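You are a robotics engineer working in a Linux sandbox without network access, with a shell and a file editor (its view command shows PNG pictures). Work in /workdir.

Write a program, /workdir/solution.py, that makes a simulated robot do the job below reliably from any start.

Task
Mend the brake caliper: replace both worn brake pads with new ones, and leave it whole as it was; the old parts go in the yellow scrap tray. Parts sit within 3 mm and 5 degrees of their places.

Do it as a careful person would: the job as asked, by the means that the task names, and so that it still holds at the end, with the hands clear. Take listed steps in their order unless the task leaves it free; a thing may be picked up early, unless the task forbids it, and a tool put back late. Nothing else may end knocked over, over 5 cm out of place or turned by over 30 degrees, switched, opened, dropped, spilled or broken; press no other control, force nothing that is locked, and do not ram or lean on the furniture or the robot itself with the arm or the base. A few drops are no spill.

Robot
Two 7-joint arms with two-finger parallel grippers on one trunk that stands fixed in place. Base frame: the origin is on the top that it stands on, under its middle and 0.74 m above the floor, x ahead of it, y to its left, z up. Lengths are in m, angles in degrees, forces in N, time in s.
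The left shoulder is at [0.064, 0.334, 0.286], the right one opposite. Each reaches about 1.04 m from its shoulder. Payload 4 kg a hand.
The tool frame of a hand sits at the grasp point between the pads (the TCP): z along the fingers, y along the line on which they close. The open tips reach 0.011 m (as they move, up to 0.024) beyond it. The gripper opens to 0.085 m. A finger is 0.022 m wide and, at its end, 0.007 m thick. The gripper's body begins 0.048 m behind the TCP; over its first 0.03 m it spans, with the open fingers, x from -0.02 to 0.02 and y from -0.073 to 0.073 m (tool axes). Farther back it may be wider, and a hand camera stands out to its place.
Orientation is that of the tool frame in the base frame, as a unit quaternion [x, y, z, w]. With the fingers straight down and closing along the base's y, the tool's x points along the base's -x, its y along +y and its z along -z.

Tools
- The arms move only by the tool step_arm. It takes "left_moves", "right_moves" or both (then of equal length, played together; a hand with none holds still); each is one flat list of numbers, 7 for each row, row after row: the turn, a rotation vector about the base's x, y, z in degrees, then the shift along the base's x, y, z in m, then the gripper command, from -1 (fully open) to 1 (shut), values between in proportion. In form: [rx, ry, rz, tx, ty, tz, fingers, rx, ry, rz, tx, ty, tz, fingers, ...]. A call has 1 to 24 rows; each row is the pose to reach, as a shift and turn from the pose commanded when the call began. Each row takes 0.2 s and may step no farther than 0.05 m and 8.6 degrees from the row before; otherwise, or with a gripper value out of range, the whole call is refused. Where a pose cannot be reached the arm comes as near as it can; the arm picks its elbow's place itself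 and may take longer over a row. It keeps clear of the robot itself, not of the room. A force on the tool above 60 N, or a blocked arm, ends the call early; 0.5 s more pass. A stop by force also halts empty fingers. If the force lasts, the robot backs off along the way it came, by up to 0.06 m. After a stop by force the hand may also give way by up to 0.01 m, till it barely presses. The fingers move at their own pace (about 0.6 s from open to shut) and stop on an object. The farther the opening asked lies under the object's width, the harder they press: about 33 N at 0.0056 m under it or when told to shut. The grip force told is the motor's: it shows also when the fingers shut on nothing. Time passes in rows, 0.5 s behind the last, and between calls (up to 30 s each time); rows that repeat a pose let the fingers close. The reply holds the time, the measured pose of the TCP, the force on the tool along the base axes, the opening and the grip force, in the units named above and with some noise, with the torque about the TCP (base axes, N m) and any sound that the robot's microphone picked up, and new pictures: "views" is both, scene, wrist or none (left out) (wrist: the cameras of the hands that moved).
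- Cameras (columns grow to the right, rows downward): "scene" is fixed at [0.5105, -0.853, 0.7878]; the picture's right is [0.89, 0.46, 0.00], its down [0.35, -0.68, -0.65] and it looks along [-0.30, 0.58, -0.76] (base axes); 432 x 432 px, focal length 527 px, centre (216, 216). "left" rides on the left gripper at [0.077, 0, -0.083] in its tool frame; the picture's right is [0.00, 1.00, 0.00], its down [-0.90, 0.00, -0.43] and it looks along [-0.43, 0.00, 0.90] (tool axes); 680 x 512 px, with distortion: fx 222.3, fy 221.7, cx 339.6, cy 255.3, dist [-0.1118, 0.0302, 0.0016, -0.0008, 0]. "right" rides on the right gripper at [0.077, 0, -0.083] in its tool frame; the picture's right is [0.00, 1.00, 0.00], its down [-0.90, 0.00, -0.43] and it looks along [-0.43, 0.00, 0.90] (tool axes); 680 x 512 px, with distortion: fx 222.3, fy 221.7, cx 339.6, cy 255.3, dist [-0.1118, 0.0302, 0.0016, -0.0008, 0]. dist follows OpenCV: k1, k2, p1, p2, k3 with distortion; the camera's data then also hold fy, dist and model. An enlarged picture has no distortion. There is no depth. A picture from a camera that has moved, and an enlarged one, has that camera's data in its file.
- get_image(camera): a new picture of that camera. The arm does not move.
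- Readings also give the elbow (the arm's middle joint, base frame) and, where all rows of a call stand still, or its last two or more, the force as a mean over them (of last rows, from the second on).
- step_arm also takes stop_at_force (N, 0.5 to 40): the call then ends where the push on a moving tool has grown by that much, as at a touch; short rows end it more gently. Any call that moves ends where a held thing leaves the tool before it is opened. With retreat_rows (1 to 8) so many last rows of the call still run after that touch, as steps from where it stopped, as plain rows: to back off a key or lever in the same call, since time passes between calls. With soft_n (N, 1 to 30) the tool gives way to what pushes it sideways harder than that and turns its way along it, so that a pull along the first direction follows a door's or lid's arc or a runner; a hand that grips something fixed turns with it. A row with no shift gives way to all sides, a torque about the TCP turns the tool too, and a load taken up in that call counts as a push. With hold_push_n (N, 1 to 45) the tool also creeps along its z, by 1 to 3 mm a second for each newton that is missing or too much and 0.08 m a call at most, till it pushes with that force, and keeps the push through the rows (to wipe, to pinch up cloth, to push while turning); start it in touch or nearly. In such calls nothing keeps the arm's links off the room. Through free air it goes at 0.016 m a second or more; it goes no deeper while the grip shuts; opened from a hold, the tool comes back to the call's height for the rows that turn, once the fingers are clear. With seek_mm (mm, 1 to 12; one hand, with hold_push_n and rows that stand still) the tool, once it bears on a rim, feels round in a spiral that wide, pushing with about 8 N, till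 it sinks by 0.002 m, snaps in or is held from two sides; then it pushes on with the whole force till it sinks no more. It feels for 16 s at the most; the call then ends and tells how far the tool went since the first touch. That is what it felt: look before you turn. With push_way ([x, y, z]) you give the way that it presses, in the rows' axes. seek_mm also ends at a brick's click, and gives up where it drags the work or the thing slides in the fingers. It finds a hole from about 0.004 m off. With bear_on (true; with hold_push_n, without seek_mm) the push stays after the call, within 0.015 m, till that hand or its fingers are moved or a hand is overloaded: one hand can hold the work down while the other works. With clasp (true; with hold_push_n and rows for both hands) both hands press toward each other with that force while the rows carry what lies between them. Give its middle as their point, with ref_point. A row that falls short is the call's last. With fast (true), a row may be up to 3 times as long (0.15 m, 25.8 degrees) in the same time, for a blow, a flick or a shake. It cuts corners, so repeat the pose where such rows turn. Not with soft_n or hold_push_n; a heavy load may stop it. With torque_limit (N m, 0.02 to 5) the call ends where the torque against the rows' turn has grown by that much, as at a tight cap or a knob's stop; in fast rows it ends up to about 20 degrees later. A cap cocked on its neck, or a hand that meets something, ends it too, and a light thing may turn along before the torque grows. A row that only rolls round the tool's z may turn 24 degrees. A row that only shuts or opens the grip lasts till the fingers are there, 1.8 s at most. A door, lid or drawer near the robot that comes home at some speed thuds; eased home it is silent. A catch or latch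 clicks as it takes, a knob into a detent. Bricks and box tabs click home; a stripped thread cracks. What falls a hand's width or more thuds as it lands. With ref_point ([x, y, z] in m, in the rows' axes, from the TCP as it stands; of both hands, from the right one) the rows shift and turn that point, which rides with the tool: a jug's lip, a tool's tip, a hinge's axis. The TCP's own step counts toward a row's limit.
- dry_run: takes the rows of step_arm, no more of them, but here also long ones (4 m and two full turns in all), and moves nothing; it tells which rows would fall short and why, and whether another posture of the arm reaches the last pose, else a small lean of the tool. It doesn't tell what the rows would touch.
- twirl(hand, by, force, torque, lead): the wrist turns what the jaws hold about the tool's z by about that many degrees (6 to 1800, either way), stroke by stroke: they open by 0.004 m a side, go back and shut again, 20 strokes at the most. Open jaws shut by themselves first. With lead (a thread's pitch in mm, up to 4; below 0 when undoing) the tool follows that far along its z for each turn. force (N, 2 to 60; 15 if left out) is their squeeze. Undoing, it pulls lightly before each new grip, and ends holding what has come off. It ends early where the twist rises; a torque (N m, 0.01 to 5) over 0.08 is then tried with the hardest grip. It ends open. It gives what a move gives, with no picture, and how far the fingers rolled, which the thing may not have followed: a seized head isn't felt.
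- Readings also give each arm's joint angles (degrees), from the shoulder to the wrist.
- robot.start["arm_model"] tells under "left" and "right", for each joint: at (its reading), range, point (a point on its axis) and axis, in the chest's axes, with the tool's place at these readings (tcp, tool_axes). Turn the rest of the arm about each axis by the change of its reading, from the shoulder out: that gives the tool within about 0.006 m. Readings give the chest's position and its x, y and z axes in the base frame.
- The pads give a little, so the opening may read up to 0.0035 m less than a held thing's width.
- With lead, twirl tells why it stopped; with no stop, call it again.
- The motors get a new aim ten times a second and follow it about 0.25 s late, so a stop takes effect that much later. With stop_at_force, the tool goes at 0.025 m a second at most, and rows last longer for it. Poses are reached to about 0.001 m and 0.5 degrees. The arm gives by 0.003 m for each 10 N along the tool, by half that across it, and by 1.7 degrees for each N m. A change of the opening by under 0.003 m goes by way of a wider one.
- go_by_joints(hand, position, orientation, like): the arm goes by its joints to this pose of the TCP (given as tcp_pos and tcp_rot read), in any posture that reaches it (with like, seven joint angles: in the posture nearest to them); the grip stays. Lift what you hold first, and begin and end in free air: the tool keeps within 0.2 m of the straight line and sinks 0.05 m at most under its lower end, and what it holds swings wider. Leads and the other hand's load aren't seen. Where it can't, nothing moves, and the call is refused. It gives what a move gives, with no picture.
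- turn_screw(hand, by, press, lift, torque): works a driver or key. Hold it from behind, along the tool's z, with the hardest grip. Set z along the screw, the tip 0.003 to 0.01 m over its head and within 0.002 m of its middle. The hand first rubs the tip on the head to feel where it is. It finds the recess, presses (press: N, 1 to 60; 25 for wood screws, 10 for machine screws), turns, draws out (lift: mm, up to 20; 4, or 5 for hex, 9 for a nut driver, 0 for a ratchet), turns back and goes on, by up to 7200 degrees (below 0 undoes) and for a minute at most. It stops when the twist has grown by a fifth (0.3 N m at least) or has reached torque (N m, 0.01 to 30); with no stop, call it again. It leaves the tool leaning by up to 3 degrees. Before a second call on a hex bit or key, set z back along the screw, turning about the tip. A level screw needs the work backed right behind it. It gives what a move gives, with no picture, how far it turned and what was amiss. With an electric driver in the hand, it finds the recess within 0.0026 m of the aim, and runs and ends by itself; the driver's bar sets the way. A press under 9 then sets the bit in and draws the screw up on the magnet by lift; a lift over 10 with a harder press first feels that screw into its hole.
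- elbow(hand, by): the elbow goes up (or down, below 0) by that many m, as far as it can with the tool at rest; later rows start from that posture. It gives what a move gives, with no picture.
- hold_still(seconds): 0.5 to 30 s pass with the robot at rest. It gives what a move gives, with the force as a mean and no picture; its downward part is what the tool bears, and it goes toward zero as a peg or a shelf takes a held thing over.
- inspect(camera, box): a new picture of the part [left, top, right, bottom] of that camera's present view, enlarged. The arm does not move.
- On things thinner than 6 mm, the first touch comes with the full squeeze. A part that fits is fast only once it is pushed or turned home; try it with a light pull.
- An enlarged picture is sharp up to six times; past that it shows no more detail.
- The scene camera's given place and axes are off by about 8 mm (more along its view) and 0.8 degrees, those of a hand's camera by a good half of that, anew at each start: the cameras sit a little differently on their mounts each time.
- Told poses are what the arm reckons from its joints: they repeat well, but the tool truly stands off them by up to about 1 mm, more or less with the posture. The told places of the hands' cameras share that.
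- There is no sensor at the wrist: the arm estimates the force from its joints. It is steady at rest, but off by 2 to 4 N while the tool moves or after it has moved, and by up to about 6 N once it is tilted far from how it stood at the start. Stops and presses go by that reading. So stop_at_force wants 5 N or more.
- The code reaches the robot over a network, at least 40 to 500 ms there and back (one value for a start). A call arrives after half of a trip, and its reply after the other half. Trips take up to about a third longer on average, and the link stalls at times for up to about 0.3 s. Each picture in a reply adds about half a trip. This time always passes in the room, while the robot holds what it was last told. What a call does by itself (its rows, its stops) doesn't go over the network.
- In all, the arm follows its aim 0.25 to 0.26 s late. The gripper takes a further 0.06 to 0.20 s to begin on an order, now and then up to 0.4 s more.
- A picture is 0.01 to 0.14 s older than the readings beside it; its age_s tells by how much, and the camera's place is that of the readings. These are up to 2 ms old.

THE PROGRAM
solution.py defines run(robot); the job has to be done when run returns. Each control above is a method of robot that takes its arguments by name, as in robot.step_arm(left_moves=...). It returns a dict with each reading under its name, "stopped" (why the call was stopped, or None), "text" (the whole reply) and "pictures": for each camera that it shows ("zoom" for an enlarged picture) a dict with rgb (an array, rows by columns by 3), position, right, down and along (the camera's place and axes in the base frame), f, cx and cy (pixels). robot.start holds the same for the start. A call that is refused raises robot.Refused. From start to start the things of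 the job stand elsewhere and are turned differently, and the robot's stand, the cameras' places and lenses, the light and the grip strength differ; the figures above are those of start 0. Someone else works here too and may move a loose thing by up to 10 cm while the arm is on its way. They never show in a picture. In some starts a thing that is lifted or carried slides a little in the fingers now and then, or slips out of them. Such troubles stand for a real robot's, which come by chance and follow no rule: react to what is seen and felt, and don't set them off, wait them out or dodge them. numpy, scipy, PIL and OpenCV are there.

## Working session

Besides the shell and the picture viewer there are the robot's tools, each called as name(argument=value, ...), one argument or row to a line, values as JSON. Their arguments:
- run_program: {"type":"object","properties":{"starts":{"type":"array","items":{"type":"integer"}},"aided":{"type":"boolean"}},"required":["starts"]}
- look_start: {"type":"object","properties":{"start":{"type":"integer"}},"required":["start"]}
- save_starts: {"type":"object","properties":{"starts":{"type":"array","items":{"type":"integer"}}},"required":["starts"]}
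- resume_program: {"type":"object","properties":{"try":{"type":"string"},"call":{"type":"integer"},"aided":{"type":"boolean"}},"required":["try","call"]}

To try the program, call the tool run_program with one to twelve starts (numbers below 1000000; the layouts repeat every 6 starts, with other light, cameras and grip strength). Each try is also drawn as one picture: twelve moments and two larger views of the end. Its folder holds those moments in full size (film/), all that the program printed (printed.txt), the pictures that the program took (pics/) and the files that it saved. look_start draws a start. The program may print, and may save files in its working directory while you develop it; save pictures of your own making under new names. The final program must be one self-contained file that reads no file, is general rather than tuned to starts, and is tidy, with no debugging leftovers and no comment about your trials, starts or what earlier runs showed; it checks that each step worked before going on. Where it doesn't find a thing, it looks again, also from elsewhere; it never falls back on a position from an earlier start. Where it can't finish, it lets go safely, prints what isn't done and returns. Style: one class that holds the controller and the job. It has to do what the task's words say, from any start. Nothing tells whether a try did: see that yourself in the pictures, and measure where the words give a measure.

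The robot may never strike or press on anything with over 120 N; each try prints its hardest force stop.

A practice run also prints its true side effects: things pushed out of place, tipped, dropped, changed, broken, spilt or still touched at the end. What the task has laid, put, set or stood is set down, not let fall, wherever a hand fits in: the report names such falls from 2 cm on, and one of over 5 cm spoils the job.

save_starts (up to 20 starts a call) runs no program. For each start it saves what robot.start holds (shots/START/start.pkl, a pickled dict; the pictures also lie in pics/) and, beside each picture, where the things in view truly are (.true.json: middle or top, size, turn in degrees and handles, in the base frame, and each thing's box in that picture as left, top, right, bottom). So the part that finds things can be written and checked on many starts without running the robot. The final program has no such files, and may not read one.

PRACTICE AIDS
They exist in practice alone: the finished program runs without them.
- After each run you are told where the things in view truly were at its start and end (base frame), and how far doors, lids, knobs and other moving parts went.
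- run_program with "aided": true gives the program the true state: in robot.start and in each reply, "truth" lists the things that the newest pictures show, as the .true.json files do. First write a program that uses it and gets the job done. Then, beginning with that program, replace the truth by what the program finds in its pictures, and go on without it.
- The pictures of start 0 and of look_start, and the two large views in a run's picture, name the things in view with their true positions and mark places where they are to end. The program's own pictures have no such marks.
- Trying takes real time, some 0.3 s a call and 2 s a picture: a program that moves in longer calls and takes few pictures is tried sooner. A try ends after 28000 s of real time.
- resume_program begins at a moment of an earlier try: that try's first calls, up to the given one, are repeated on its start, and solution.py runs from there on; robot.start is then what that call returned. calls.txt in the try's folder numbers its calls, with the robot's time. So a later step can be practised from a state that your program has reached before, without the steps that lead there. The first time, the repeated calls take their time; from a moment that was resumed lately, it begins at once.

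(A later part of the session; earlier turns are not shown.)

```bash
cd /workdir && cat src/20_vision.py src/30_kinds.py
```

```text
# --------------------------------------------------------------------------------------- vision

BENCH_GREEN = np.array([0.75, 1.0, 0.88])
COLOURS = {  # spans of hue, saturation and value
    "green": ((128, 172), (0.12, 0.42), (0.10, 2)),
    "teal": ((177, 204), (0.24, 2), (0.08, 2)),
    "blue": ((204, 240), (0.22, 2), (0.07, 2)),
    "red": ((-25, 12), (0.28, 2), (0.08, 2)),
    "brown": ((13, 29), (0.24, 0.64), (0.10, 2)),
    "wood": ((25, 42), (0.26, 0.62), (0.10, 2)),
    "yellow": ((34, 58), (0.48, 2), (0.12, 2)),
    "gold": ((34, 75), (0.13, 0.62), (0.20, 2)),
    "pale": (None, (-1, 0.22), (0.34, 2)),
    "grey": (None, (-1, 0.22), (0.10, 2)),
    "dark": (None, (-1, 0.20), (-1, 0.52)),
    "mirror": ((-99, 399), (-1, 2), (-1, 2)),
}
RIM = cv2.getStructuringElement(cv2.MORPH_ELLIPSE, (9, 9))


def likeness(rgb, colour):
    """How well colour-balanced pixels match a named colour, from 0 to 1."""
    pixels = np.ascontiguousarray(rgb, np.float32).reshape(-1, 1, 3)
    hue, saturation, value = cv2.cvtColor(pixels, cv2.COLOR_RGB2HSV).reshape(-1, 3).T
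    hues, saturations, values = COLOURS[colour]

    def within(x, span, softness):
        return np.clip(np.minimum(x - span[0], span[1] - x) / softness + 0.5, 0, 1)

    score = within(saturation * np.minimum(1, value / 0.2), saturations, 0.06) * within(value, values, 0.06)
    if hues:
        score *= within((hue + 60) % 360 - 60, hues, 5)
    else:
        score *= 1 - likeness(pixels, "green").ravel()
    return score.reshape(rgb.shape[:-1])


def colour_gains(images):
    """Gains for red, green and blue that give the bench its known green in a camera's pictures."""
    pixels = np.concatenate([cv2.blur(image, (5, 5))[::4, ::4].reshape(-1, 3) for image in images]) / 255
    hue, saturation, value = cv2.cvtColor(np.float32(pixels[None]), cv2.COLOR_RGB2HSV)[0].T
    bench = pixels[(hue > 110) & (hue < 175) & (saturation > 0.14) & (saturation < 0.4) & (value > 0.25)]
    if len(bench) < 200:
        return np.ones(3)
    gains = BENCH_GREEN / np.median(bench / bench[:, 1:2], axis=0)
    return gains / gains.mean()


def make_view(picture, gains, pose, screens=()):
    """A picture with its camera. Screens are the (solid, pose) pairs known to block parts of it."""
    return Record(rgb=np.float32(picture["rgb"] * gains / 255), pose=pose,
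                  focal=np.array([picture["f"], picture.get("fy", picture["f"])], float),
                  centre=np.array([picture["cx"], picture["cy"]]) - 0.5,
                  distortion=np.array(picture.get("dist", np.zeros(5)), float), screens=list(screens))


def to_pixels(view, points):
    """Where points, given in the camera's frame, show; far outside the picture if they cannot."""
    x, y = (points[:, :2] / np.maximum(points[:, 2:], 1e-3)).T
    k1, k2, p1, p2, k3 = view.distortion
    r2 = np.minimum(x * x + y * y, 5.0)
    x, y = np.clip(x, -5, 5), np.clip(y, -5, 5)
    scale = 1 + r2 * (k1 + r2 * (k2 + r2 * k3))
    bent = np.column_stack([x * scale + 2 * p1 * x * y + p2 * (r2 + 2 * x * x),
                            y * scale + 2 * p2 * x * y + p1 * (r2 + 2 * y * y)])
    return bent * view.focal + view.centre


def project(view, points):
    return to_pixels(view, apply(invert(view.pose), np.reshape(points, (-1, 3))))


def to_rays(view, pixels):
    """The rays through pixels in the camera's frame, each with a depth of one."""
    flat = (np.reshape(pixels, (-1, 2)) - view.centre) / view.focal
    if view.distortion.any():
        flat = cv2.undistortPoints(flat[:, None], np.eye(3), view.distortion)[:, 0]
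    return np.column_stack([flat, np.ones(len(flat))])


def on_level(view, pixels, height):
    """Where the rays through pixels meet a level plane."""
    rays = to_rays(view, pixels) @ view.pose[:3, :3].T
    return view.pose[:3, 3] + rays * (height - view.pose[2, 3]) / np.minimum(rays[:, 2:], -1e-3)


def in_picture(view, pixels, border=0):
    size = np.array(view.rgb.shape[1::-1])
    return ((pixels >= border) & (pixels <= size - 1 - border)).all(axis=-1)


def sample(image, pixels):
    """The image at pixels, given as rows by columns by 2."""
    return cv2.remap(image, np.float32(pixels), None, cv2.INTER_LINEAR, borderMode=cv2.BORDER_REPLICATE)


def cast(scene, rays):
    """Depth, index and face normal of the first of the (solid, pose) pairs that each ray meets."""
    depth, index, normal = np.full(len(rays), 9.0), np.full(len(rays), -1), np.zeros((len(rays), 3))
    for number, (part, pose) in enumerate(scene):
        normals = part.planes[:, :3] @ pose[:3, :3].T
        slope = rays @ normals.T + 1e-12
        reach = (normals @ pose[:3, 3] - part.planes[:, 3]) / slope
        entries = np.where(slope < 0, reach, -np.inf)
        entry = entries.max(axis=1)
        hit = (entry > 0) & (entry < depth) & (entry < np.where(slope > 0, reach, np.inf).min(axis=1))
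        depth[hit], index[hit], normal[hit] = entry[hit], number, normals[entries[hit].argmax(axis=1)]
    return depth, index, normal


def scene_in_camera(view, solids, pose, others):
    """A model at a pose in the camera's frame, followed by all that may hide it."""
    from_base = invert(view.pose)
    return [(part, pose) for part in solids] + [(part, from_base @ at) for part, at in [*view.screens, *others]]


def visible_edges(view, solids, pose, others, spacing=5.0):
    """Points on the edges that a model shows from a pose in the camera's frame.

    With each come its pixel, the edge's normal in the picture, and the colours expected behind and
    ahead of it along that normal ("" where any background may show).
    """
    eye = invert(pose)[:3, 3]
    points, ways = [np.zeros((0, 3))], [np.zeros((0, 3))]
    for part in solids:
        facing = np.einsum("efk,ek->ef", part.faces, eye - part.edges[:, 0]) > 0
        sharp = np.einsum("ek,ek->e", part.faces[:, 0], part.faces[:, 1]) < 0.3
        shown = (facing[:, 0] != facing[:, 1]) | (facing[:, 0] & sharp)
        for ends in part.edges[shown] if part.colour else ():
            length = np.linalg.norm(np.subtract(*to_pixels(view, apply(pose, ends))))
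            count = min(int(length / spacing + 0.5), 40)
            points.append(ends[0] + np.outer((np.arange(count) + 0.5) / max(count, 1), ends[1] - ends[0]))
            ways.append(np.tile(ends[1] - ends[0], (count, 1)))
    points, ways = np.concatenate(points), np.concatenate(ways)
    pixels = to_pixels(view, apply(pose, points))
    along = to_pixels(view, apply(pose, points + 0.01 * ways)) - pixels
    normals = along[:, ::-1] * [1, -1] / (np.linalg.norm(along, axis=1, keepdims=True) + 1e-12)
    shown = in_picture(view, pixels, 5)
    points, pixels, normals = points[shown], pixels[shown], normals[shown]
    if not len(points):
        return points, pixels, normals, np.zeros((0, 2), str)

    scene = scene_in_camera(view, solids, pose, others)
    probes = np.concatenate([pixels + step * normals for step in (-0.3, 0.3, -2.5, 2.5)])
    depth, index, face = (x.reshape(4, len(points), *x.shape[1:]) for x in cast(scene, to_rays(view, probes)))
    names = np.array([part.colour or "?" for part, _ in scene] + [""])[index]
    unhidden = depth[:2].min(axis=0) > apply(pose, points)[:, 2] - 1.5 * MM
    step = ((names[0] != names[1]) | (np.abs(depth[0] - depth[1]) > 2 * MM)
            | (np.einsum("nk,nk->n", face[0], face[1]) < 0.3))
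    names[(names == "?") & (depth > depth.min(axis=0) + 4 * MM)] = ""
    names[:2] = np.where(names[:2] == "mirror", names[2:], names[:2])
    plain = (names[0] == names[2]) & (names[1] == names[3]) & (names != "?").all(axis=0)
    keep = unhidden & step & plain
    return points[keep], pixels[keep], normals[keep], names[:2, keep].T


def colour_steps(view, pixels, normals, colours, reach):
    """At each pixel along each normal: where exactly a colour step lies there, and how well it suits."""
    steps = np.arange(-reach - 3, reach + 4)
    line = pixels[:, None] + steps[:, None] * normals[:, None]
    beside = (normals[:, ::-1] * [1, -1])[:, None]
    profile = np.mean([sample(view.rgb, line + k * beside) for k in (-2, -1, 0, 1, 2)], axis=0)
    slope = np.linalg.norm(np.gradient(profile, axis=1), axis=2)
    peak, before, after = slope[:, 3:-3], slope[:, 2:-4], slope[:, 4:-2]
    sides = (profile[:, :-6] + profile[:, 1:-5]) / 2, (profile[:, 5:-1] + profile[:, 6:]) / 2
    suits = np.ones(peak.shape) * np.where(colours[:, :1] == colours[:, 1:], 0.5, 1)
    for side, name in product((0, 1), set(colours.ravel()) - {""}):
        rows = colours[:, side] == name
        if rows.any():
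            ends_here = (colours[rows, 1 - side] == "")[:, None]
            beyond = np.where(ends_here, 1 - 0.75 * likeness(sides[1 - side][rows], name), 1)
            suits[rows] *= (0.15 + 0.85 * likeness(sides[side][rows], name)) * beyond
    contrast = np.linalg.norm(sides[0] - sides[1], axis=2)
    strength = np.tanh(contrast / 0.12) * np.tanh(peak / 0.03) * ((peak >= before) & (peak > after) & (contrast > 0.035))
    fine = np.clip(0.5 * (after - before) / np.maximum(2 * peak - before - after, 1e-6), -0.5, 0.5)
    return steps[3:-3] + fine, suits * strength


def find_edges(view, pixels, normals, colours, reach, slack):
    """Along each normal, the distance to its edge in pixels, and a weight.

    The whole outline is first shifted, within reach, to where it meets the most colour steps. Each
    point then takes the best step within about slack of there.
    """
    offsets, weights = colour_steps(view, pixels, normals, colours, reach)
    near = ndimage.gaussian_filter1d(ndimage.maximum_filter1d(weights, 2 * int(slack) + 1), slack / 2)
    points = np.arange(len(pixels))
    shifts = pixel_grid((-reach, -reach), (reach, reach), 41).reshape(-1, 2)
    shifts = shifts[np.linalg.norm(shifts, axis=1) < reach]
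    votes = near[points, np.rint(shifts @ normals.T).astype(int) + reach].mean(axis=1)
    agreed = shifts[(votes * (1 - 0.2 * np.linalg.norm(shifts, axis=1) / reach)).argmax()]
    best = points, (weights * np.exp(-((offsets - (normals @ agreed)[:, None]) / (2.5 * slack)) ** 2)).argmax(axis=1)
    return offsets[best], weights[best]


def fit_edges(sights, spread, reach):
    """The parameters that lay models' edges on the pictures' edges, and the share that then agree.

    A sight is (view, solids, place, others), where place turns the parameters into the model's pose
    in that camera's frame. Spread is how far each parameter is expected to lie from zero (0 keeps it
    there), and reach how far from the model an edge is first looked for.
    """
    spread = np.array(spread, float)
    free = np.eye(len(spread))[spread > 0] * spread
    scaled, share = np.zeros(len(free)), 0.0
    for narrowing, tolerance in ((1, 0.15), (1, 0.1), (0.7, 0.05), (0.3, 0.03), (0, 0), (0, 0)):
        matches, agreeing, telling = [], [], []
        for view, solids, place, others in sights:
            pose = place(scaled @ free)
            points, pixels, normals, colours = visible_edges(view, solids, pose, others)
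            if len(points) > 5:
                scale = view.focal[0] / np.median(apply(pose, points)[:, 2])
                span, slack = int(np.clip(narrowing * reach * scale, 4, 60)), max(tolerance * reach * scale, 1.0)
                offsets, weights = find_edges(view, pixels, normals, colours, span, slack)
                slack = max(slack, np.percentile(np.abs(offsets) * (weights > 0.1), 75) * narrowing)
                matches.append((view, place, points, pixels + offsets[:, None] * normals, normals, weights, slack))
                agreeing += list((weights > 0.02) & (np.abs(offsets) < max(1.5, 0.45 * MM * scale)))
                telling += list(np.where(colours[:, 0] == colours[:, 1], 0.2, 1))
        if len(agreeing) < 20:
            return scaled @ free, 0.0

        def misses(values):
            parts = [1.5 * values]
            for view, place, points, targets, normals, weights, slack in matches:
                miss = ((to_pixels(view, apply(place(values @ free), points)) - targets) * normals).sum(axis=1)
                parts.append(np.sign(miss) * np.sqrt(weights * np.log1p((miss / slack) ** 2)))
            return np.concatenate(parts)

        share = float(np.average(agreeing, weights=telling))
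        scaled = least_squares(misses, scaled, max_nfev=12).x
    return scaled @ free, share


def fit_mount(sights, mount):
    """Refine a camera's pose in the tool frame from pairs of a view and the fingers that it shows."""
    values, share = fit_edges([(view, fingers, lambda each: invert(mount @ twist(each)), ()) for view, fingers in sights],
                              [0.005] * 3 + [0.5] * 3, 0.008)
    return Record(pose=mount @ twist(values), quality=share)


def pixel_grid(low, high, count):
    return np.stack(np.meshgrid(*np.linspace(low, high, count).T), axis=-1)


def colour_match(view, solids, pose, others):
    """How well a picture has a model's colours where they should show, from 0 to 1."""
    in_camera = invert(view.pose) @ pose
    outline = to_pixels(view, apply(in_camera, corners_of(solids)))
    outline = np.clip(outline, 0, np.array(view.rgb.shape[1::-1]) - 1)
    pixels = pixel_grid(outline.min(axis=0), outline.max(axis=0), 64)
    index = cast(scene_in_camera(view, solids, in_camera, others), to_rays(view, pixels))[1]
    seen, matches = sample(view.rgb, pixels).reshape(-1, 3), []
    for colour in {part.colour for part in solids} - {None}:
        expected = np.isin(index, [i for i, part in enumerate(solids) if part.colour == colour])
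        if expected.sum() > 12:
            matches.append(likeness(seen[expected], colour).mean())
    return float(np.mean(matches)) if matches and np.ptp(outline, axis=0).min() > 10 else 0.0


def fit_pose(view, solids, pose, spread, reach, others, pivot):
    """Refine a model's pose, and rate from 0 to 1 how well the picture bears it out.

    Spread is given along and about the axes of the pivot, a frame on the model.
    """
    to_pivot, back = invert(view.pose) @ pose @ pivot, invert(pivot)
    values, share = fit_edges([(view, solids, lambda each: to_pivot @ twist(each) @ back, others)], spread, reach)
    pose = pose @ pivot @ twist(values) @ back
    return Record(pose=pose, quality=share * np.sqrt(colour_match(view, solids, pose, others)))


def settled(view, solids, fit, others):
    """A loose part's fit, laid flat on what is under it unless the picture shows that it lies higher or aslant."""
    middle = apply(fit.pose, middle_of(solids))
    from_above = invert(shift(*middle + 0.015 * UP) @ turn("x", 180))
    level = max(middle[2] + 0.015 - cast([(part, from_above @ at) for part, at in others], UP[None])[0][0], 0)
    upright = max([*fit.pose[:3, :3].T, *-fit.pose[:3, :3].T], key=lambda axis: axis[2])
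    attitude = displaced(fit.pose, 0, Rotation.align_vectors([UP], [upright])[0].as_rotvec(degrees=True))
    height = apply(resting(solids, attitude, level=level), middle_of(solids))[2]
    pivot = shift(*on_level(view, project(view, middle), height)[0])
    pose = resting(solids, attitude, *pivot[:2, 3], level)
    flat = fit_pose(view, solids, pose, (0.005, 0.005, 0.001, 0, 0, 4), 0.005, others, invert(pose) @ pivot)
    flat.pose = resting(solids, flat.pose, *apply(flat.pose, middle_of(solids))[:2], level)
    needed = fit.quality - 0.07 if middle[2] > height else GOOD_FIT
    return flat if upright[2] > 0.97 and flat.quality > needed else fit


def open_side_known(view, pose):
    """The cover's pose, turned over if need be so that its open side is where the picture shows it.

    That side has a dark hollow inside a lighter rim all round. None if neither broad side shows.
    """
    poses = [pose, pose @ shift(z=0.02) @ turn("x", 180)]
    facing, averted = sorted(poses, key=lambda each: apply(invert(each), view.pose[:3, 3])[2])
    eye = apply(invert(facing), view.pose[:3, 3])
    if -eye[2] < 0.2 * np.linalg.norm(eye):
        return None
    inset, along = np.meshgrid(np.arange(1, 5, 0.5), np.linspace(-0.7, 0.7, 8))
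    rims = np.array([np.dstack([x, y, 0 * x]) for s in (1, -1)
                     for x, y in ((39.5 * along, s * (18 - inset)), (s * (39.5 - inset), 18 * along))])
    light = sample(view.rgb, project(view, apply(facing, rims * MM))[None]).reshape(rims.shape).mean(axis=(1, 3))
    dimming = np.sort(light[:, 3:].min(axis=1) / (light[:, :3].max(axis=1) + 1e-6))
    return facing if dimming[2:].mean() < 0.83 else averted


def blobs(view, colour, others):
    """Patches of a colour that known things do not explain: the middle of each and the level under it."""
    rgb = cv2.blur(view.rgb, (3, 3))[::2, ::2]
    alike = likeness(rgb, colour)
    rows, columns = np.nonzero(alike > 0.5)
    if not len(rows):
        return []
    rays = to_rays(view, 2.0 * np.column_stack([columns, rows]))
    fall = np.maximum(-rays @ view.pose[2, :3], 1e-3)
    scene = scene_in_camera(view, [], None, others)
    depth, index, _ = cast(scene, rays)
    depth = np.minimum(depth, view.pose[2, 3] / fall)
    behind = np.array([part.colour or "mirror" for part, _ in scene] + ["green"])[index]
    behind[(index >= 0) & (index < len(view.screens))] = "mirror"
    explained = sum((behind == name) * likeness(rgb[rows, columns], name) for name in set(behind))
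    mask = np.zeros(alike.shape, np.uint8)
    mask[rows, columns] = (alike[rows, columns] > explained + 0.2) & (fall > 0.45 * np.linalg.norm(rays, axis=1))
    count, labels, _, centres = cv2.connectedComponentsWithStats(cv2.morphologyEx(mask, cv2.MORPH_OPEN, np.ones((2, 2))))
    labels, levels = labels[rows, columns], view.pose[2, 3] - depth * fall
    areas = np.bincount(labels, (2 * depth / view.focal[0]) ** 2, count)
    return [(2 * centres[i], np.percentile(levels[labels == i], 70))
            for i in np.argsort(-areas)[:16] if i and areas[i] > 1.2e-4]


def match_templates(view, solids, attitudes, point, level, others):
    """For each attitude, the pose near a point, resting on a level, where a model looks most like the picture.

    The matches come with the best first.
    """
    middle, radius = middle_of(solids), radius_of(solids)
    sight = point - view.pose[:3, 3]
    aimed = Record(pose=view.pose.copy(), focal=np.full(2, 27 * np.linalg.norm(sight) / radius),
                   centre=np.zeros(2), distortion=np.zeros(5), screens=view.screens)
    aimed.pose[:3, :3] = Rotation.align_vectors([sight, view.pose[:3, 0]], [UP, (1, 0, 0)], [1e3, 1])[0].as_matrix()
    rays = to_rays(aimed, pixel_grid((-55, -55), (55, 55), 111))
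    pixels = project(view, apply(aimed.pose, rays)).reshape(111, 111, 2)
    blur = max(np.linalg.norm(pixels[55, 55] - pixels[55, 56]) / 3, 0.3)
    patch = sample(cv2.GaussianBlur(view.rgb, (0, 0), blur), pixels)
    hidden = cast(scene_in_camera(aimed, [], None, others), rays)[0] < np.linalg.norm(sight) - radius / 2
    shown = in_picture(view, pixels) & ~hidden.reshape(111, 111)
    maps = {colour: np.float32(np.where(shown, likeness(patch, colour), 0.4))
            for colour in {part.colour for part in solids} - {None, "mirror"}}
    colours, corners = np.array([part.colour or "" for part in solids] + [""]), corners_of(solids) - middle
    template_rays, matches = to_rays(aimed, pixel_grid((-33, -33), (33, 33), 67)), []
    for attitude in attitudes:
        height, centred = level - (corners @ attitude[2, :3]).min(), attitude @ shift(*-middle)
        in_camera = invert(aimed.pose) @ shift(*on_level(aimed, (0, 0), height)[0]) @ centred
        drawn = colours[cast([(part, in_camera) for part in solids], template_rays)[1]].reshape(67, 67)
        scores, total = np.zeros((45, 45)), 1e-6
        for colour, seen in maps.items():
            inside = np.float32(drawn == colour)
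            around = cv2.dilate(inside, RIM) - inside
            if inside.any() and around.any():
                template = inside / inside.sum() - 0.7 * around / around.sum()
                scores += np.sqrt(inside.sum()) * cv2.matchTemplate(seen, template, cv2.TM_CCORR)
                total += np.sqrt(inside.sum())
        best = np.array(np.unravel_index(scores.argmax(), scores.shape))[::-1] - 22
        matches.append(Record(pose=shift(*on_level(aimed, best, height)[0]) @ centred, quality=scores.max() / total))
    return best_first(matches)


def best_first(results):
    return sorted(results, key=lambda result: -result.quality)
# ------------------------------------------------------------------------------- kinds of things

LEVEL = np.eye(4)
ALONG_X, ALONG_Y, ALONG_Z = turn("z", 90), LEVEL, turn("x", 90)
FLAT = [turn("x", 90), turn("x", -90)]
ON_END = [turn("y", 90), turn("y", -90)]
LEANING = [turn("x", side * tilt) @ turn("y", spin)
           for tilt, step in ((68, 90), (45, 45), (20, 45)) for side in (1, -1) for spin in range(0, 360, step)]


def grips(point_mm, closing, width_mm, contacts, cost=0.0, step=5):
    """Grips on a point of a thing from all round the line on which the fingers close.

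    A contact tells where the point lies on the fingers' faces, in mm aside from their middle and
    back from their tips, and what that adds to the cost.
    """
    width = width_mm * MM
    frames = [shift(*np.multiply(point_mm, MM)) @ closing @ turn("y", lean) @ turn("z", side)
              for lean, side in product(range(0, 360, step), (0, 180))]
    return [Record(pose=frame @ shift(aside * MM, 0, depth * MM - finger_reach(width)), cost=cost + extra,
                   width=width, opening=min(width + 0.009, FULL_GAP))
            for frame, (aside, depth, extra) in product(frames, contacts)]


def pad_grips(lining):
    """Grips across the plate's edges, and pinches on its faces for a pad that stands awkwardly."""
    on_edge = [(0, 8, 0), (0, 6, 0.3), (0, 4, 0.8), (0, 1.2, 2)]
    on_edge += [(s * aside, depth, cost) for s in (1, -1)
                for aside, depth, cost in ((7, 4, 1.5), (5.5, 2.5, 1.8), (3.5, 1.2, 2.2), (10.3, 0.8, 6))]
    found = [*grips((0, 0, 55), ALONG_X, 22, on_edge), *grips((0, 0, 32), ALONG_X, 65, on_edge, 1),
             *grips((0, 0, 30), ALONG_Z, 60, on_edge[1:4], 2, 15)]
    for point, width in (((0, 0, 53), 4), ((25, 0, 39), 4), ((-25, 0, 39), 4), ((0, -lining / 2, 8), 4 + lining)):
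        found += grips(point, ALONG_Y, width, [(0, 4, 0)], 3, 30)
    for grip in found:  # a pad that the hand's camera sees edge on is hard to measure
        grip.cost += 20 * max(0.04 - abs((grip.pose @ CAMERA_MOUNT)[1, 3]), 0)
    return found


def cover_grips():
    contacts = [(0, 7, 0), (0, 3, 0.4), (0, -1, 1), (7, 3, 1.2), (-7, 3, 1.2)]
    return [*grips((0, 0, 10), ALONG_Y, 36, contacts), *grips((0, 0, 10), ALONG_X, 79, contacts, 1),
            *(grip for x in (22, -22) for grip in grips((x, 0, 10), ALONG_Y, 36, contacts[:3], 1.5, 15))]


def pin_grips():
    """Grips from above on the head; the less of its length lies between the fingers, the more they cost."""
    found, axis = [], np.outer(np.arange(-16.5, 0), (0, MM, 0))
    for roll, y in product((0, 15, -15, 30, -30), range(-24, 4, 3)):
        for grip in grips((0, y, 0), turn("y", roll) @ ALONG_X, 11.4, [(0, 6.5, 0), (0, 4.5, 0.6)], abs(roll) / 15):
            x, _, z = apply(invert(grip.pose), axis).T
            length_mm = np.sum((np.abs(x) < 0.011) & (z < finger_reach(grip.width) - 0.004))
            grip.cost += 0.12 * (17 - length_mm)
            if length_mm >= 7 and grip.pose[2, 2] < -0.3:
                found.append(grip)
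    return found


def kind(name, solids, colour, rests=([LEVEL],), holds=()):
    """Rests are the attitudes in which such a thing can lie on a level, in groups with the handiest first."""
    corners = corners_of(solids) / MM
    balls = balls_in(zip(corners.min(axis=0), corners.max(axis=0)), 5, 0) if holds else None
    return Record(name=name, solids=solids, colour=colour, rests=rests, grips=holds, balls=balls)


CALIPER = kind("caliper", caliper_model(), "red")
BOARD = kind("pad board", board_model(), "wood")
TRAY = kind("scrap tray", tray_model(), "yellow")
COVER = kind("cover", cover_model(), "dark", [[LEVEL], FLAT + ON_END, [turn("x", 180)]], cover_grips())
PIN = kind("pin", pin_model(), "gold", holds=pin_grips())
WORN_PAD = kind("worn pad", pad_model("brown", 1), "brown", [FLAT], pad_grips(1))
NEW_PAD = kind("new pad", pad_model("teal", 5), "teal", [FLAT[:1], FLAT[1:]], pad_grips(5))

COVER_SEATS = [shift(z=0.106) @ turn("z", yaw) for yaw in (0, 180)]
PIN_SEATS = [shift(x, -0.030, 0.098) for x in (-0.021, 0.021)]
PAD_SEATS = [turn("z", yaw) @ shift(0, 0.00925, 0.060) for yaw in (0, 180)]
HOLDER_SEATS = [shift(y=y) @ turn("z", yaw) @ shift(0, 0.0024, 0.009) for yaw in (0, 180) for y in (-0.0523, 0.0377)]
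PIN_TRAVEL = 0.0395  # frees both pads and leaves the pin resting in the front wall


def drawn_out(seat, length):
    """The place of a pin that is drawn out of its seat. Once it is clear of the pads it sags in the wall."""
    sag = np.interp(length, (0.012, 0.038, 0.046), (0, 4.2, 7))
    return seat @ shift(y=0.008) @ turn("x", sag) @ shift(y=-0.008 - length)


def seating(seat, short):
    """A way to leave a part in its seat: where it is let go, perhaps a little short, and where it comes to rest."""
    return Record(place=raised(seat, short), rest=seat, cost=500 * short)


def layings(its_kind, rests, spot, level, cost=0.0):
    """Ways to leave a part on a spot. A pad may touch down with one edge and sink flat from there."""
    leans = (0,) if its_kind is COVER else (0, 30, -30, 45, -45)
    return [Record(place=resting(its_kind.solids, attitude @ turn("x", lean), *spot, level),
                   rest=resting(its_kind.solids, attitude, *spot, level), cost=cost + (lean / 30) ** 4)
            for attitude, lean in product(all_round(rests, 30), leans)]
```

```bash
cd /workdir && sed -n 1,400p src/40_job.py
```

```text
# -------------------------------------------------------------------------------------- the job

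LOOKOUTS = {side: shift(0.36, y, 0.47) @ turn("x", 180) for side, y in zip(HANDS, (0.25, -0.25))}
STAND_OFF = shift(z=-0.035)
LIFT = 0.07
LONGEST_ROW = 0.05, 8.6
ATTEMPTS = 30
GOOD_FIT, SURE_FIT = 0.5, 0.65
NUDGES = np.array(sorted(product((0, -0.6, 0.6), repeat=2), key=np.linalg.norm)) * MM
CELL, CELLS = 0.01, 280
HAND_OUTLINE = np.array([(0.085, 0, -0.09, 1), (-0.06, 0, -0.09, 1), (0, 0.06, -0.07, 1), (0, -0.06, -0.07, 1),
                         (0.05, 0, -0.15, 1), (0, 0, -0.2, 1), (0, 0, -0.26, 1), (0, 0, -0.33, 1)])


def cell_of(points):
    """Indices into the maps of the bench."""
    return tuple(np.clip(np.rint(points[..., axis] / CELL).astype(int) + CELLS // 2, 0, CELLS - 1) for axis in (0, 1))


def cheapest_first(costs):
    """The indices of a table's finite costs, in rising order."""
    return zip(*np.unravel_index(np.argsort(costs, axis=None)[:np.isfinite(costs).sum()], costs.shape))


def is_near(pose, other, length, angle):
    return all(np.less(distance(pose, other), (length, angle)))


def pose_of(item):
    """A thing's or a hand's pose. Each has its place on a base: another thing, a hand, or None for the bench."""
    return LEVEL if item is None else pose_of(item.base) @ item.place


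def centre_of(thing):
    return apply(pose_of(thing), middle_of(thing.kind.solids))


def rebase(thing, base, pose, seat=None, grip=None):
    thing.base, thing.place, thing.seat, thing.grip = base, invert(pose_of(base)) @ pose, seat, grip


def standing_out(pin):
    return max(pin.seat[1, 3] - pin.place[1, 3], 0.0)


class CaliperJob:
    """The controller and the job.

    An attempt that goes wrong raises InterruptedError and is made anew. A step that cannot be done
    at all raises RuntimeError.
    """

    def __init__(self, robot):
        self.robot = robot
        self.hands = [Record(side=side, base=None, opening=FULL_GAP, mount=CAMERA_MOUNT, gains=np.ones(3),
                             lens=robot.start["pictures"][side]) for side in HANDS]
        self.cover_is_fast = True
        self.note(robot.start)
        self.active = self.hands[0]
        self.bench = np.zeros((CELLS, CELLS), bool)
        self.unseen_below = np.full((CELLS, CELLS), 0.3)
        self.setbacks = []
        self.things = []
        self.caliper, self.board, self.tray = self.add(CALIPER), self.add(BOARD), self.add(TRAY)
        self.cover = self.add(COVER, self.caliper, COVER_SEATS[0])
        self.pins = [self.add(PIN, self.caliper, seat) for seat in PIN_SEATS]
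        self.worn_pads = [self.add(WORN_PAD, self.caliper, seat) for seat in PAD_SEATS]
        self.new_pads = [self.add(NEW_PAD, self.board, seat) for seat in HOLDER_SEATS[:2]]

    def add(self, its_kind, base=None, seat=None):
        self.things.append(Record(kind=its_kind, base=base, place=seat, seat=seat, grip=None, in_doubt=not base))
        return self.things[-1]

    # ------------------------------------------------------------------------------------ steps

    def steps(self):
        return [("find the caliper, the new pads and the scrap tray", self.survey),
                ("take the cover off", self.remove_cover),
                ("draw the pins", self.draw_pins),
                ("lay the worn pads in the scrap tray", self.scrap_pads),
                ("set the new pads in", self.fit_pads),
                ("push the pins home", self.push_pins),
                ("put the cover back on", self.fit_cover),
                ("check the scrap tray", self.check_scrap)]

    def run(self):
        steps = self.steps()
        try:
            while steps:
                steps[0][1]()
                steps.pop(0)
        except (RuntimeError, self.robot.Refused) as problem:
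            print(f"Stopped, as {problem}. Not done: {'; '.join(label for label, _ in steps)}.")
        try:
            self.persist(self.things, lambda thing: not thing.grip, lambda thing: self.bring(thing, self.stopovers(thing)))
            self.park(self.active)
        except (RuntimeError, self.robot.Refused) as problem:
            print(f"The hands are not clear, as {problem}.")

    def persist(self, things, is_done, attempt):
        """Make attempts until each of the things has been seen to be done with."""
        self.setbacks, trouble = [], "the attempts lead nowhere"
        for _ in range(ATTEMPTS):
            try:
                for thing in self.things:
                    if thing.in_doubt:
                        self.locate(thing)
                waiting = [thing for thing in things if thing.grip or not is_done(thing)]
                if not waiting:
                    return
                attempt(min(waiting, key=lambda thing: (not thing.grip, thing.seat is not None)))
            except InterruptedError as setback:
                trouble = setback
        raise RuntimeError(trouble)

    def survey(self):
        for hand in sorted(self.hands, key=lambda each: abs(each.place[1, 3])):
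            self.park(hand)
        for hand in self.hands:
            self.calibrate(hand)
        for thing in (self.caliper, self.board, self.tray):
            self.locate(thing)
        self.park(self.active)
        self.map_bench()

    def remove_cover(self):
        self.persist([self.cover], lambda cover: pose_of(cover)[2, 2] > 0.99 and pose_of(cover)[2, 3] < 0.004,
                     lambda cover: self.bring(cover, self.stopovers(cover)))

    def draw_pins(self):
        self.persist(self.pins, lambda pin: standing_out(pin) > PIN_TRAVEL - 0.0015, lambda pin: self.slide_pin(pin, PIN_TRAVEL))

    def scrap_pads(self):
        self.persist(self.worn_pads, self.is_in_tray, lambda pad: self.bring(pad, [self.tray_site(), *self.stopovers(pad)]))

    def fit_pads(self):
        self.persist(self.new_pads, self.is_fitted, lambda pad: self.bring(pad, self.seat_sites(pad) + self.stopovers(pad)))

    def push_pins(self):
        self.persist(self.pins, lambda pin: standing_out(pin) < 0.001, lambda pin: self.slide_pin(pin, 0.0))

    def fit_cover(self):
        self.persist([self.cover], lambda cover: self.is_fitted(cover) and self.cover_is_fast,
                     lambda cover: self.bring(cover, self.seat_sites(cover) + self.stopovers(cover)))

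    def check_scrap(self):
        for thing in (self.tray, *self.worn_pads):
            thing.in_doubt = True
        self.scrap_pads()

    def is_fitted(self, thing):
        return thing.base is self.caliper and is_near(thing.place, thing.seat, 0.0025, 4)

    def is_in_tray(self, thing):
        corners = apply(invert(pose_of(self.tray)) @ pose_of(thing), corners_of(thing.kind.solids))
        return (np.abs(corners[:, :2]) < (0.087, 0.102)).all() and corners[:, 2].min() < 0.02

    # --------------------------------------------------------------------------------- handling

    @contextmanager
    def trying(self, pose):
        """Should what follows go wrong, this pose of the tool is less welcome from then on."""
        self.setbacks.append(pose)
        yield
        self.setbacks.pop()

    def slide_pin(self, pin, drawn):
        """Slide a pin along its bore toward where its head stands off the wall by the length given."""
        hand, grip, stop = self.plan_stroke(pin, drawn)
        x, z = NUDGES[len(self.setbacks) % len(NUDGES)]
        with self.trying(pose_of(pin) @ grip.pose):
            self.grasp(hand, pin, grip)
            held = invert(pose_of(pin)) @ hand.place
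            on_axis = pose_of(self.caliper) @ pin.seat @ shift(x, 0, z)
            self.push(hand, on_axis @ shift(y=-standing_out(pin)) @ held, 15, 0.002)
            resisted = not self.push(hand, on_axis @ shift(y=-stop if stop else 0.007) @ held, 8, 0.0015)
            pin.place, pin.in_doubt = invert(pose_of(self.caliper)) @ hand.place @ invert(held), True
            if not stop and resisted and standing_out(pin) < 0.005:  # nothing but the wall can stop it there
                pin.place = pin.seat
            self.let_go(hand, grip)
            self.track(hand, pin)
            if abs(standing_out(pin) - stop) > 0.003:
                raise InterruptedError("a pin does not slide as far as it should")

    def bring(self, thing, sites):
        """Take a thing to the first of the sites, or to a later one where the grip has to change on the way."""
        if not thing.grip:
            leg = self.route(thing, pose_of(thing), sites)
            if not leg:
                self.doubt_around(thing)
                self.setbacks.append(self.active.place)
                raise InterruptedError(f"no hand can get at the {thing.kind.name}")
            with self.trying(pose_of(thing) @ leg.grip.pose):
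                self.grasp(leg.hand, thing, leg.grip)
                self.lift(leg.hand, thing, leg.grip)
        leg = self.route(thing, None, sites) or next((leg for site in sites for leg in self.legs(thing, None, site)), None)
        if not leg:
            raise RuntimeError(f"there is nowhere to put the {thing.kind.name} down")
        with self.trying(self.tool_for(thing, leg.site, leg.option.place)):
            self.put_down(leg.hand, thing, leg.site, leg.option)

    def grasp(self, hand, thing, grip):
        """Close the fingers on a thing, measuring it twice on the way there."""
        self.activate(hand)
        hand.opening = grip.opening
        if not self.travel(hand, pose_of(thing) @ grip.pose @ STAND_OFF):
            raise InterruptedError(f"the arm does not get to the {thing.kind.name}")
        self.set_fingers(hand, grip.opening)
        self.track(hand, thing)
        self.push(hand, pose_of(thing) @ grip.pose @ shift(z=-0.02), 10, 0.005, rest=2)
        self.track(hand, thing)
        goal = pose_of(thing) @ grip.pose
        self.push(hand, goal, 10, 0.004)
        if is_near(hand.place, goal, 0.003, 2):
            if thing.seat is None and gauge(self.obstacles(hand, thing))(hand_balls(grip.width, grip.width), [goal]) < 0.002:
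                self.push(hand, raised(goal, -0.002), 6, 0.001)  # right down to what a thin part lies on
            self.set_fingers(hand, 0.0)
            if hand.gap > EMPTY_GAP and abs(hand.gap - grip.width) < 0.004:
                return
        self.let_go(hand, grip)
        thing.in_doubt = True
        raise InterruptedError(f"the fingers do not get hold of the {thing.kind.name}")

    def lift(self, hand, thing, grip):
        start, before = hand.place, (thing.base, pose_of(thing), thing.seat)
        rebase(thing, hand, pose_of(thing), grip=grip)
        if not self.push(hand, raised(start, LIFT), 25, 0.005):
            self.push(hand, start, 10, 0.003)
            rebase(thing, *before)
            self.let_go(hand, grip)
            raise InterruptedError(f"the {thing.kind.name} is stuck")
        self.refine(self.close_up(hand, thing), thing)

    def put_down(self, hand, thing, site, option):
        self.activate(hand)
        goal = self.tool_for(thing, site, option.place)
        if not self.travel(hand, raised(goal, LIFT)):
            raise InterruptedError(f"the arm does not get the {thing.kind.name} to its place")
        view = self.close_up(hand, thing, site.base)
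        self.refine(view, thing)
        if site.base:
            self.confirm(view, site.base)
        if not (self.insert if site.depth else self.lay)(hand, thing, site, option):
            self.push(hand, raised(goal, LIFT), 25, 0.005)
            raise InterruptedError(f"the {thing.kind.name} does not go into its place")
        grip, thing.in_doubt = thing.grip, True
        rebase(thing, site.base, pose_of(site.base) @ option.rest, seat=option.rest if site.depth else None)
        self.let_go(hand, grip)
        if site.depth:
            self.track(hand, thing)

    @staticmethod
    def tool_for(thing, site, place):
        """The pose of the hand that holds a thing at a place on a site."""
        return pose_of(site.base) @ place @ invert(thing.place)

    def lay(self, hand, thing, site, option):
        """Lower a thing until it touches down. Tells whether that is about where it should."""
        goal = self.tool_for(thing, site, option.place)
        if self.push(hand, raised(goal, 0.008), 10, 0.005):
            self.push(hand, raised(goal, -0.004), 6, 0.002)
        return is_near(hand.place, goal, 0.015, 5)

    def insert(self, hand, thing, site, option):
        """Line a thing up over its seat and push it in. Tells whether it got there."""
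        for nudge in NUDGES:
            over = raised(option.rest, site.depth) @ shift(*nudge)
            for _ in range(4):
                if not self.push(hand, self.tool_for(thing, site, over), 15, 0.005, rest=3):
                    return False
                view = self.close_up(hand, thing)
                self.refine(view, thing)
                self.confirm(view, site.base)
                if is_near(hand.place, self.tool_for(thing, site, over), 0.001, 1):
                    break
            if self.push(hand, self.tool_for(thing, site, raised(over, -min(0.016, site.depth - 0.003))), 7, 0.001):
                goal = self.tool_for(thing, site, option.place)
                self.push(hand, raised(goal, -0.007 * is_near(option.place, option.rest, MM, 1)), 8, 0.002)
                if hand.place[2, 3] < goal[2, 3] + 0.003 and (thing is not self.cover or self.snap_on(hand)):
                    return True
        return False

    def snap_on(self, hand):
        """Bear down on the cover, each time harder, until it is heard to snap on. Tells whether it has."""
        for force in (15, 25):
            self.move(hand, [hand.place], rest=8, hold_push_n=force, push_way=[0, 0, -1])
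            if self.cover_is_fast:
                break
        self.move(hand, [hand.place], rest=8, hold_push_n=5, push_way=[0, 0, -1])
        return self.cover_is_fast

    def let_go(self, hand, grip):
        self.set_fingers(hand, grip.opening)
        self.move(hand, [hand.place @ STAND_OFF], 0.012, rest=2)

    # ------------------------------------------------------------------------------------ sites

    def seat_sites(self, thing):
        """The free seats that a part fits, with how deep it goes into them."""
        def site(base, seats, shorts, depth):
            taken = [other.place for other in self.things if other.base is base and other is not thing]
            free = [seat for seat in seats if not any(is_near(seat, place, 0.01, 360) for place in taken)]
            return Record(base=base, options=[seating(*each) for each in product(free, shorts)], depth=depth)

        if thing is self.cover:
            return [site(self.caliper, COVER_SEATS, [0], 0.008)]
        return [site(self.caliper, PAD_SEATS, [0, 0.006, 0.012], 0.054), site(self.board, HOLDER_SEATS, [0, 0.008], 0.028)]

    def tray_site(self):
        options = [option for y in (-0.04, 0.04) for option in layings(WORN_PAD, FLAT, (0, y), 0.004)]
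        return Record(base=self.tray, options=options, depth=0)

    def stopovers(self, thing):
        """Sites on the bare bench near a part, one for each way that it can lie there, the handiest first."""
        room = ndimage.distance_transform_edt(self.bench) * CELL
        spots = (2 * np.argwhere(room[::2, ::2] > 0.04) - CELLS // 2) * CELL
        costs = 8 * np.linalg.norm(spots - centre_of(thing)[:2], axis=1) - 50 * np.minimum(room[cell_of(spots)], 0.08)
        chosen = []
        for index in np.argsort(costs):
            if len(chosen) < 5 and all(np.linalg.norm(spots[index] - spots[other]) > 0.06 for other in chosen):
                chosen.append(index)
        return [Record(base=None, depth=0,
                       options=[option for i in chosen for option in layings(thing.kind, rests, spots[i], 0, costs[i])])
                for rests in thing.kind.rests]

    # --------------------------------------------------------------------------------- planning

    def route(self, thing, start, sites):
        """The first leg of a way to the first site. Later sites are stopovers that lead on to earlier ones."""
        for rank, site in enumerate(sites):
            for leg in islice(self.legs(thing, start, site), 8):
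                if rank == 0 or self.route(thing, pose_of(site.base) @ leg.option.rest, sites[:rank]):
                    return leg
        return None

    def legs(self, thing, start, site):
        """Ways to take a thing to a site, the best first: from a pose, or as it is held if that is None."""
        if start is None:
            hands, choices = [thing.base], [Record(**{**vars(thing.grip), "pose": invert(thing.place)})]
        else:
            hands, choices = self.hands, thing.kind.grips
        poses = np.array([choice.pose for choice in choices])
        goals = [pose_of(site.base) @ option.place for option in site.options]
        costs = np.full((len(hands), len(goals), len(choices)), np.inf)
        for hand, table in zip(hands, costs):
            taking = np.zeros(1) if start is None else self.effort(hand, start @ poses) + [each.cost for each in choices]
            usable = np.isfinite(taking)
            for row, goal, option in zip(table, goals, site.options) if usable.any() else ():
                row[usable] = taking[usable] + self.effort(hand, goal @ poses[usable]) + option.cost
        at_goal = [gauge(self.obstacles(hand, thing)) for hand in hands]

        @lru_cache(None)
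        def at_start(h):
            return gauge(self.obstacles(hands[h], thing) + [(part, start) for part in thing.kind.solids])

        @lru_cache(None)
        def can_take(h, c):
            grip = choices[c]
            return start is None or (self.has_room(at_start(h), hands[h], grip, start, 0)
                                     and at_goal[h](hand_balls(grip.width, grip.width), [start @ grip.pose]) > 0)

        @lru_cache(None)
        def is_free(g):
            rest = pose_of(site.base) @ site.options[g].rest
            return site.depth or at_goal[0](thing.kind.balls, [raised(goals[g], 0.004), raised(rest, 0.004)]).min() > 0

        taken, slack = set(), 0.003 if start is None else 0.0005
        for h, g, c in cheapest_first(costs):
            if (g not in taken and is_free(g) and can_take(h, c)
                    and self.has_room(at_goal[h], hands[h], choices[c], goals[g], slack)):
                taken.add(g)
                yield Record(hand=hands[h], grip=choices[c], site=site, option=site.options[g])

    @staticmethod
    def has_room(clearance, hand, grip, pose, slack):
        """Whether a hand can come to a grip on a thing at a pose, and lift it from there."""
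        tool = pose @ grip.pose
        balls = hand_balls(grip.opening, grip.width)
        if clearance(balls, [tool]) < -slack:
            return False
        way = [tool, tool @ between(LEVEL, STAND_OFF, 0.4), tool @ STAND_OFF, raised(tool, LIFT / 3), raised(tool, LIFT)]
        postures = posture_for(hand.side, np.array(way), posture_for(hand.side, tool))
        return joint_reserve(postures).min() > 0 and clearance(balls, way[1:]).min() > -slack

    def plan_stroke(self, pin, drawn):
        """The hand and grip that best slide a pin to its goal or part of the way, and how far out it then stands."""
        on_axis, now = pose_of(self.caliper) @ pin.seat, standing_out(pin)
        stops = np.linspace(drawn, now, 6)[:-1]
        ways = np.array([[pose_of(pin)] + [on_axis @ shift(y=-out) for out in np.linspace(now, stop, 3)] for stop in stops])
        tools = ways[:, :, None] @ np.array([grip.pose for grip in PIN.grips])
        costs = np.array([self.effort(hand, tools).max(axis=1) for hand in self.hands])
        costs += np.add.outer([0, 3, 3.5, 4.5, 6], [grip.cost for grip in PIN.grips])
        gauges = [gauge(self.obstacles(hand, pin)) for hand in self.hands]
        for h, s, g in cheapest_first(costs):
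            if all(self.has_room(gauges[h], self.hands[h], PIN.grips[g], pose, -0.001) for pose in ways[s]):
                return self.hands[h], PIN.grips[g], stops[s]
        pin.in_doubt = True
        raise InterruptedError("no hand has room to slide a pin")

    def effort(self, hand, poses):
```

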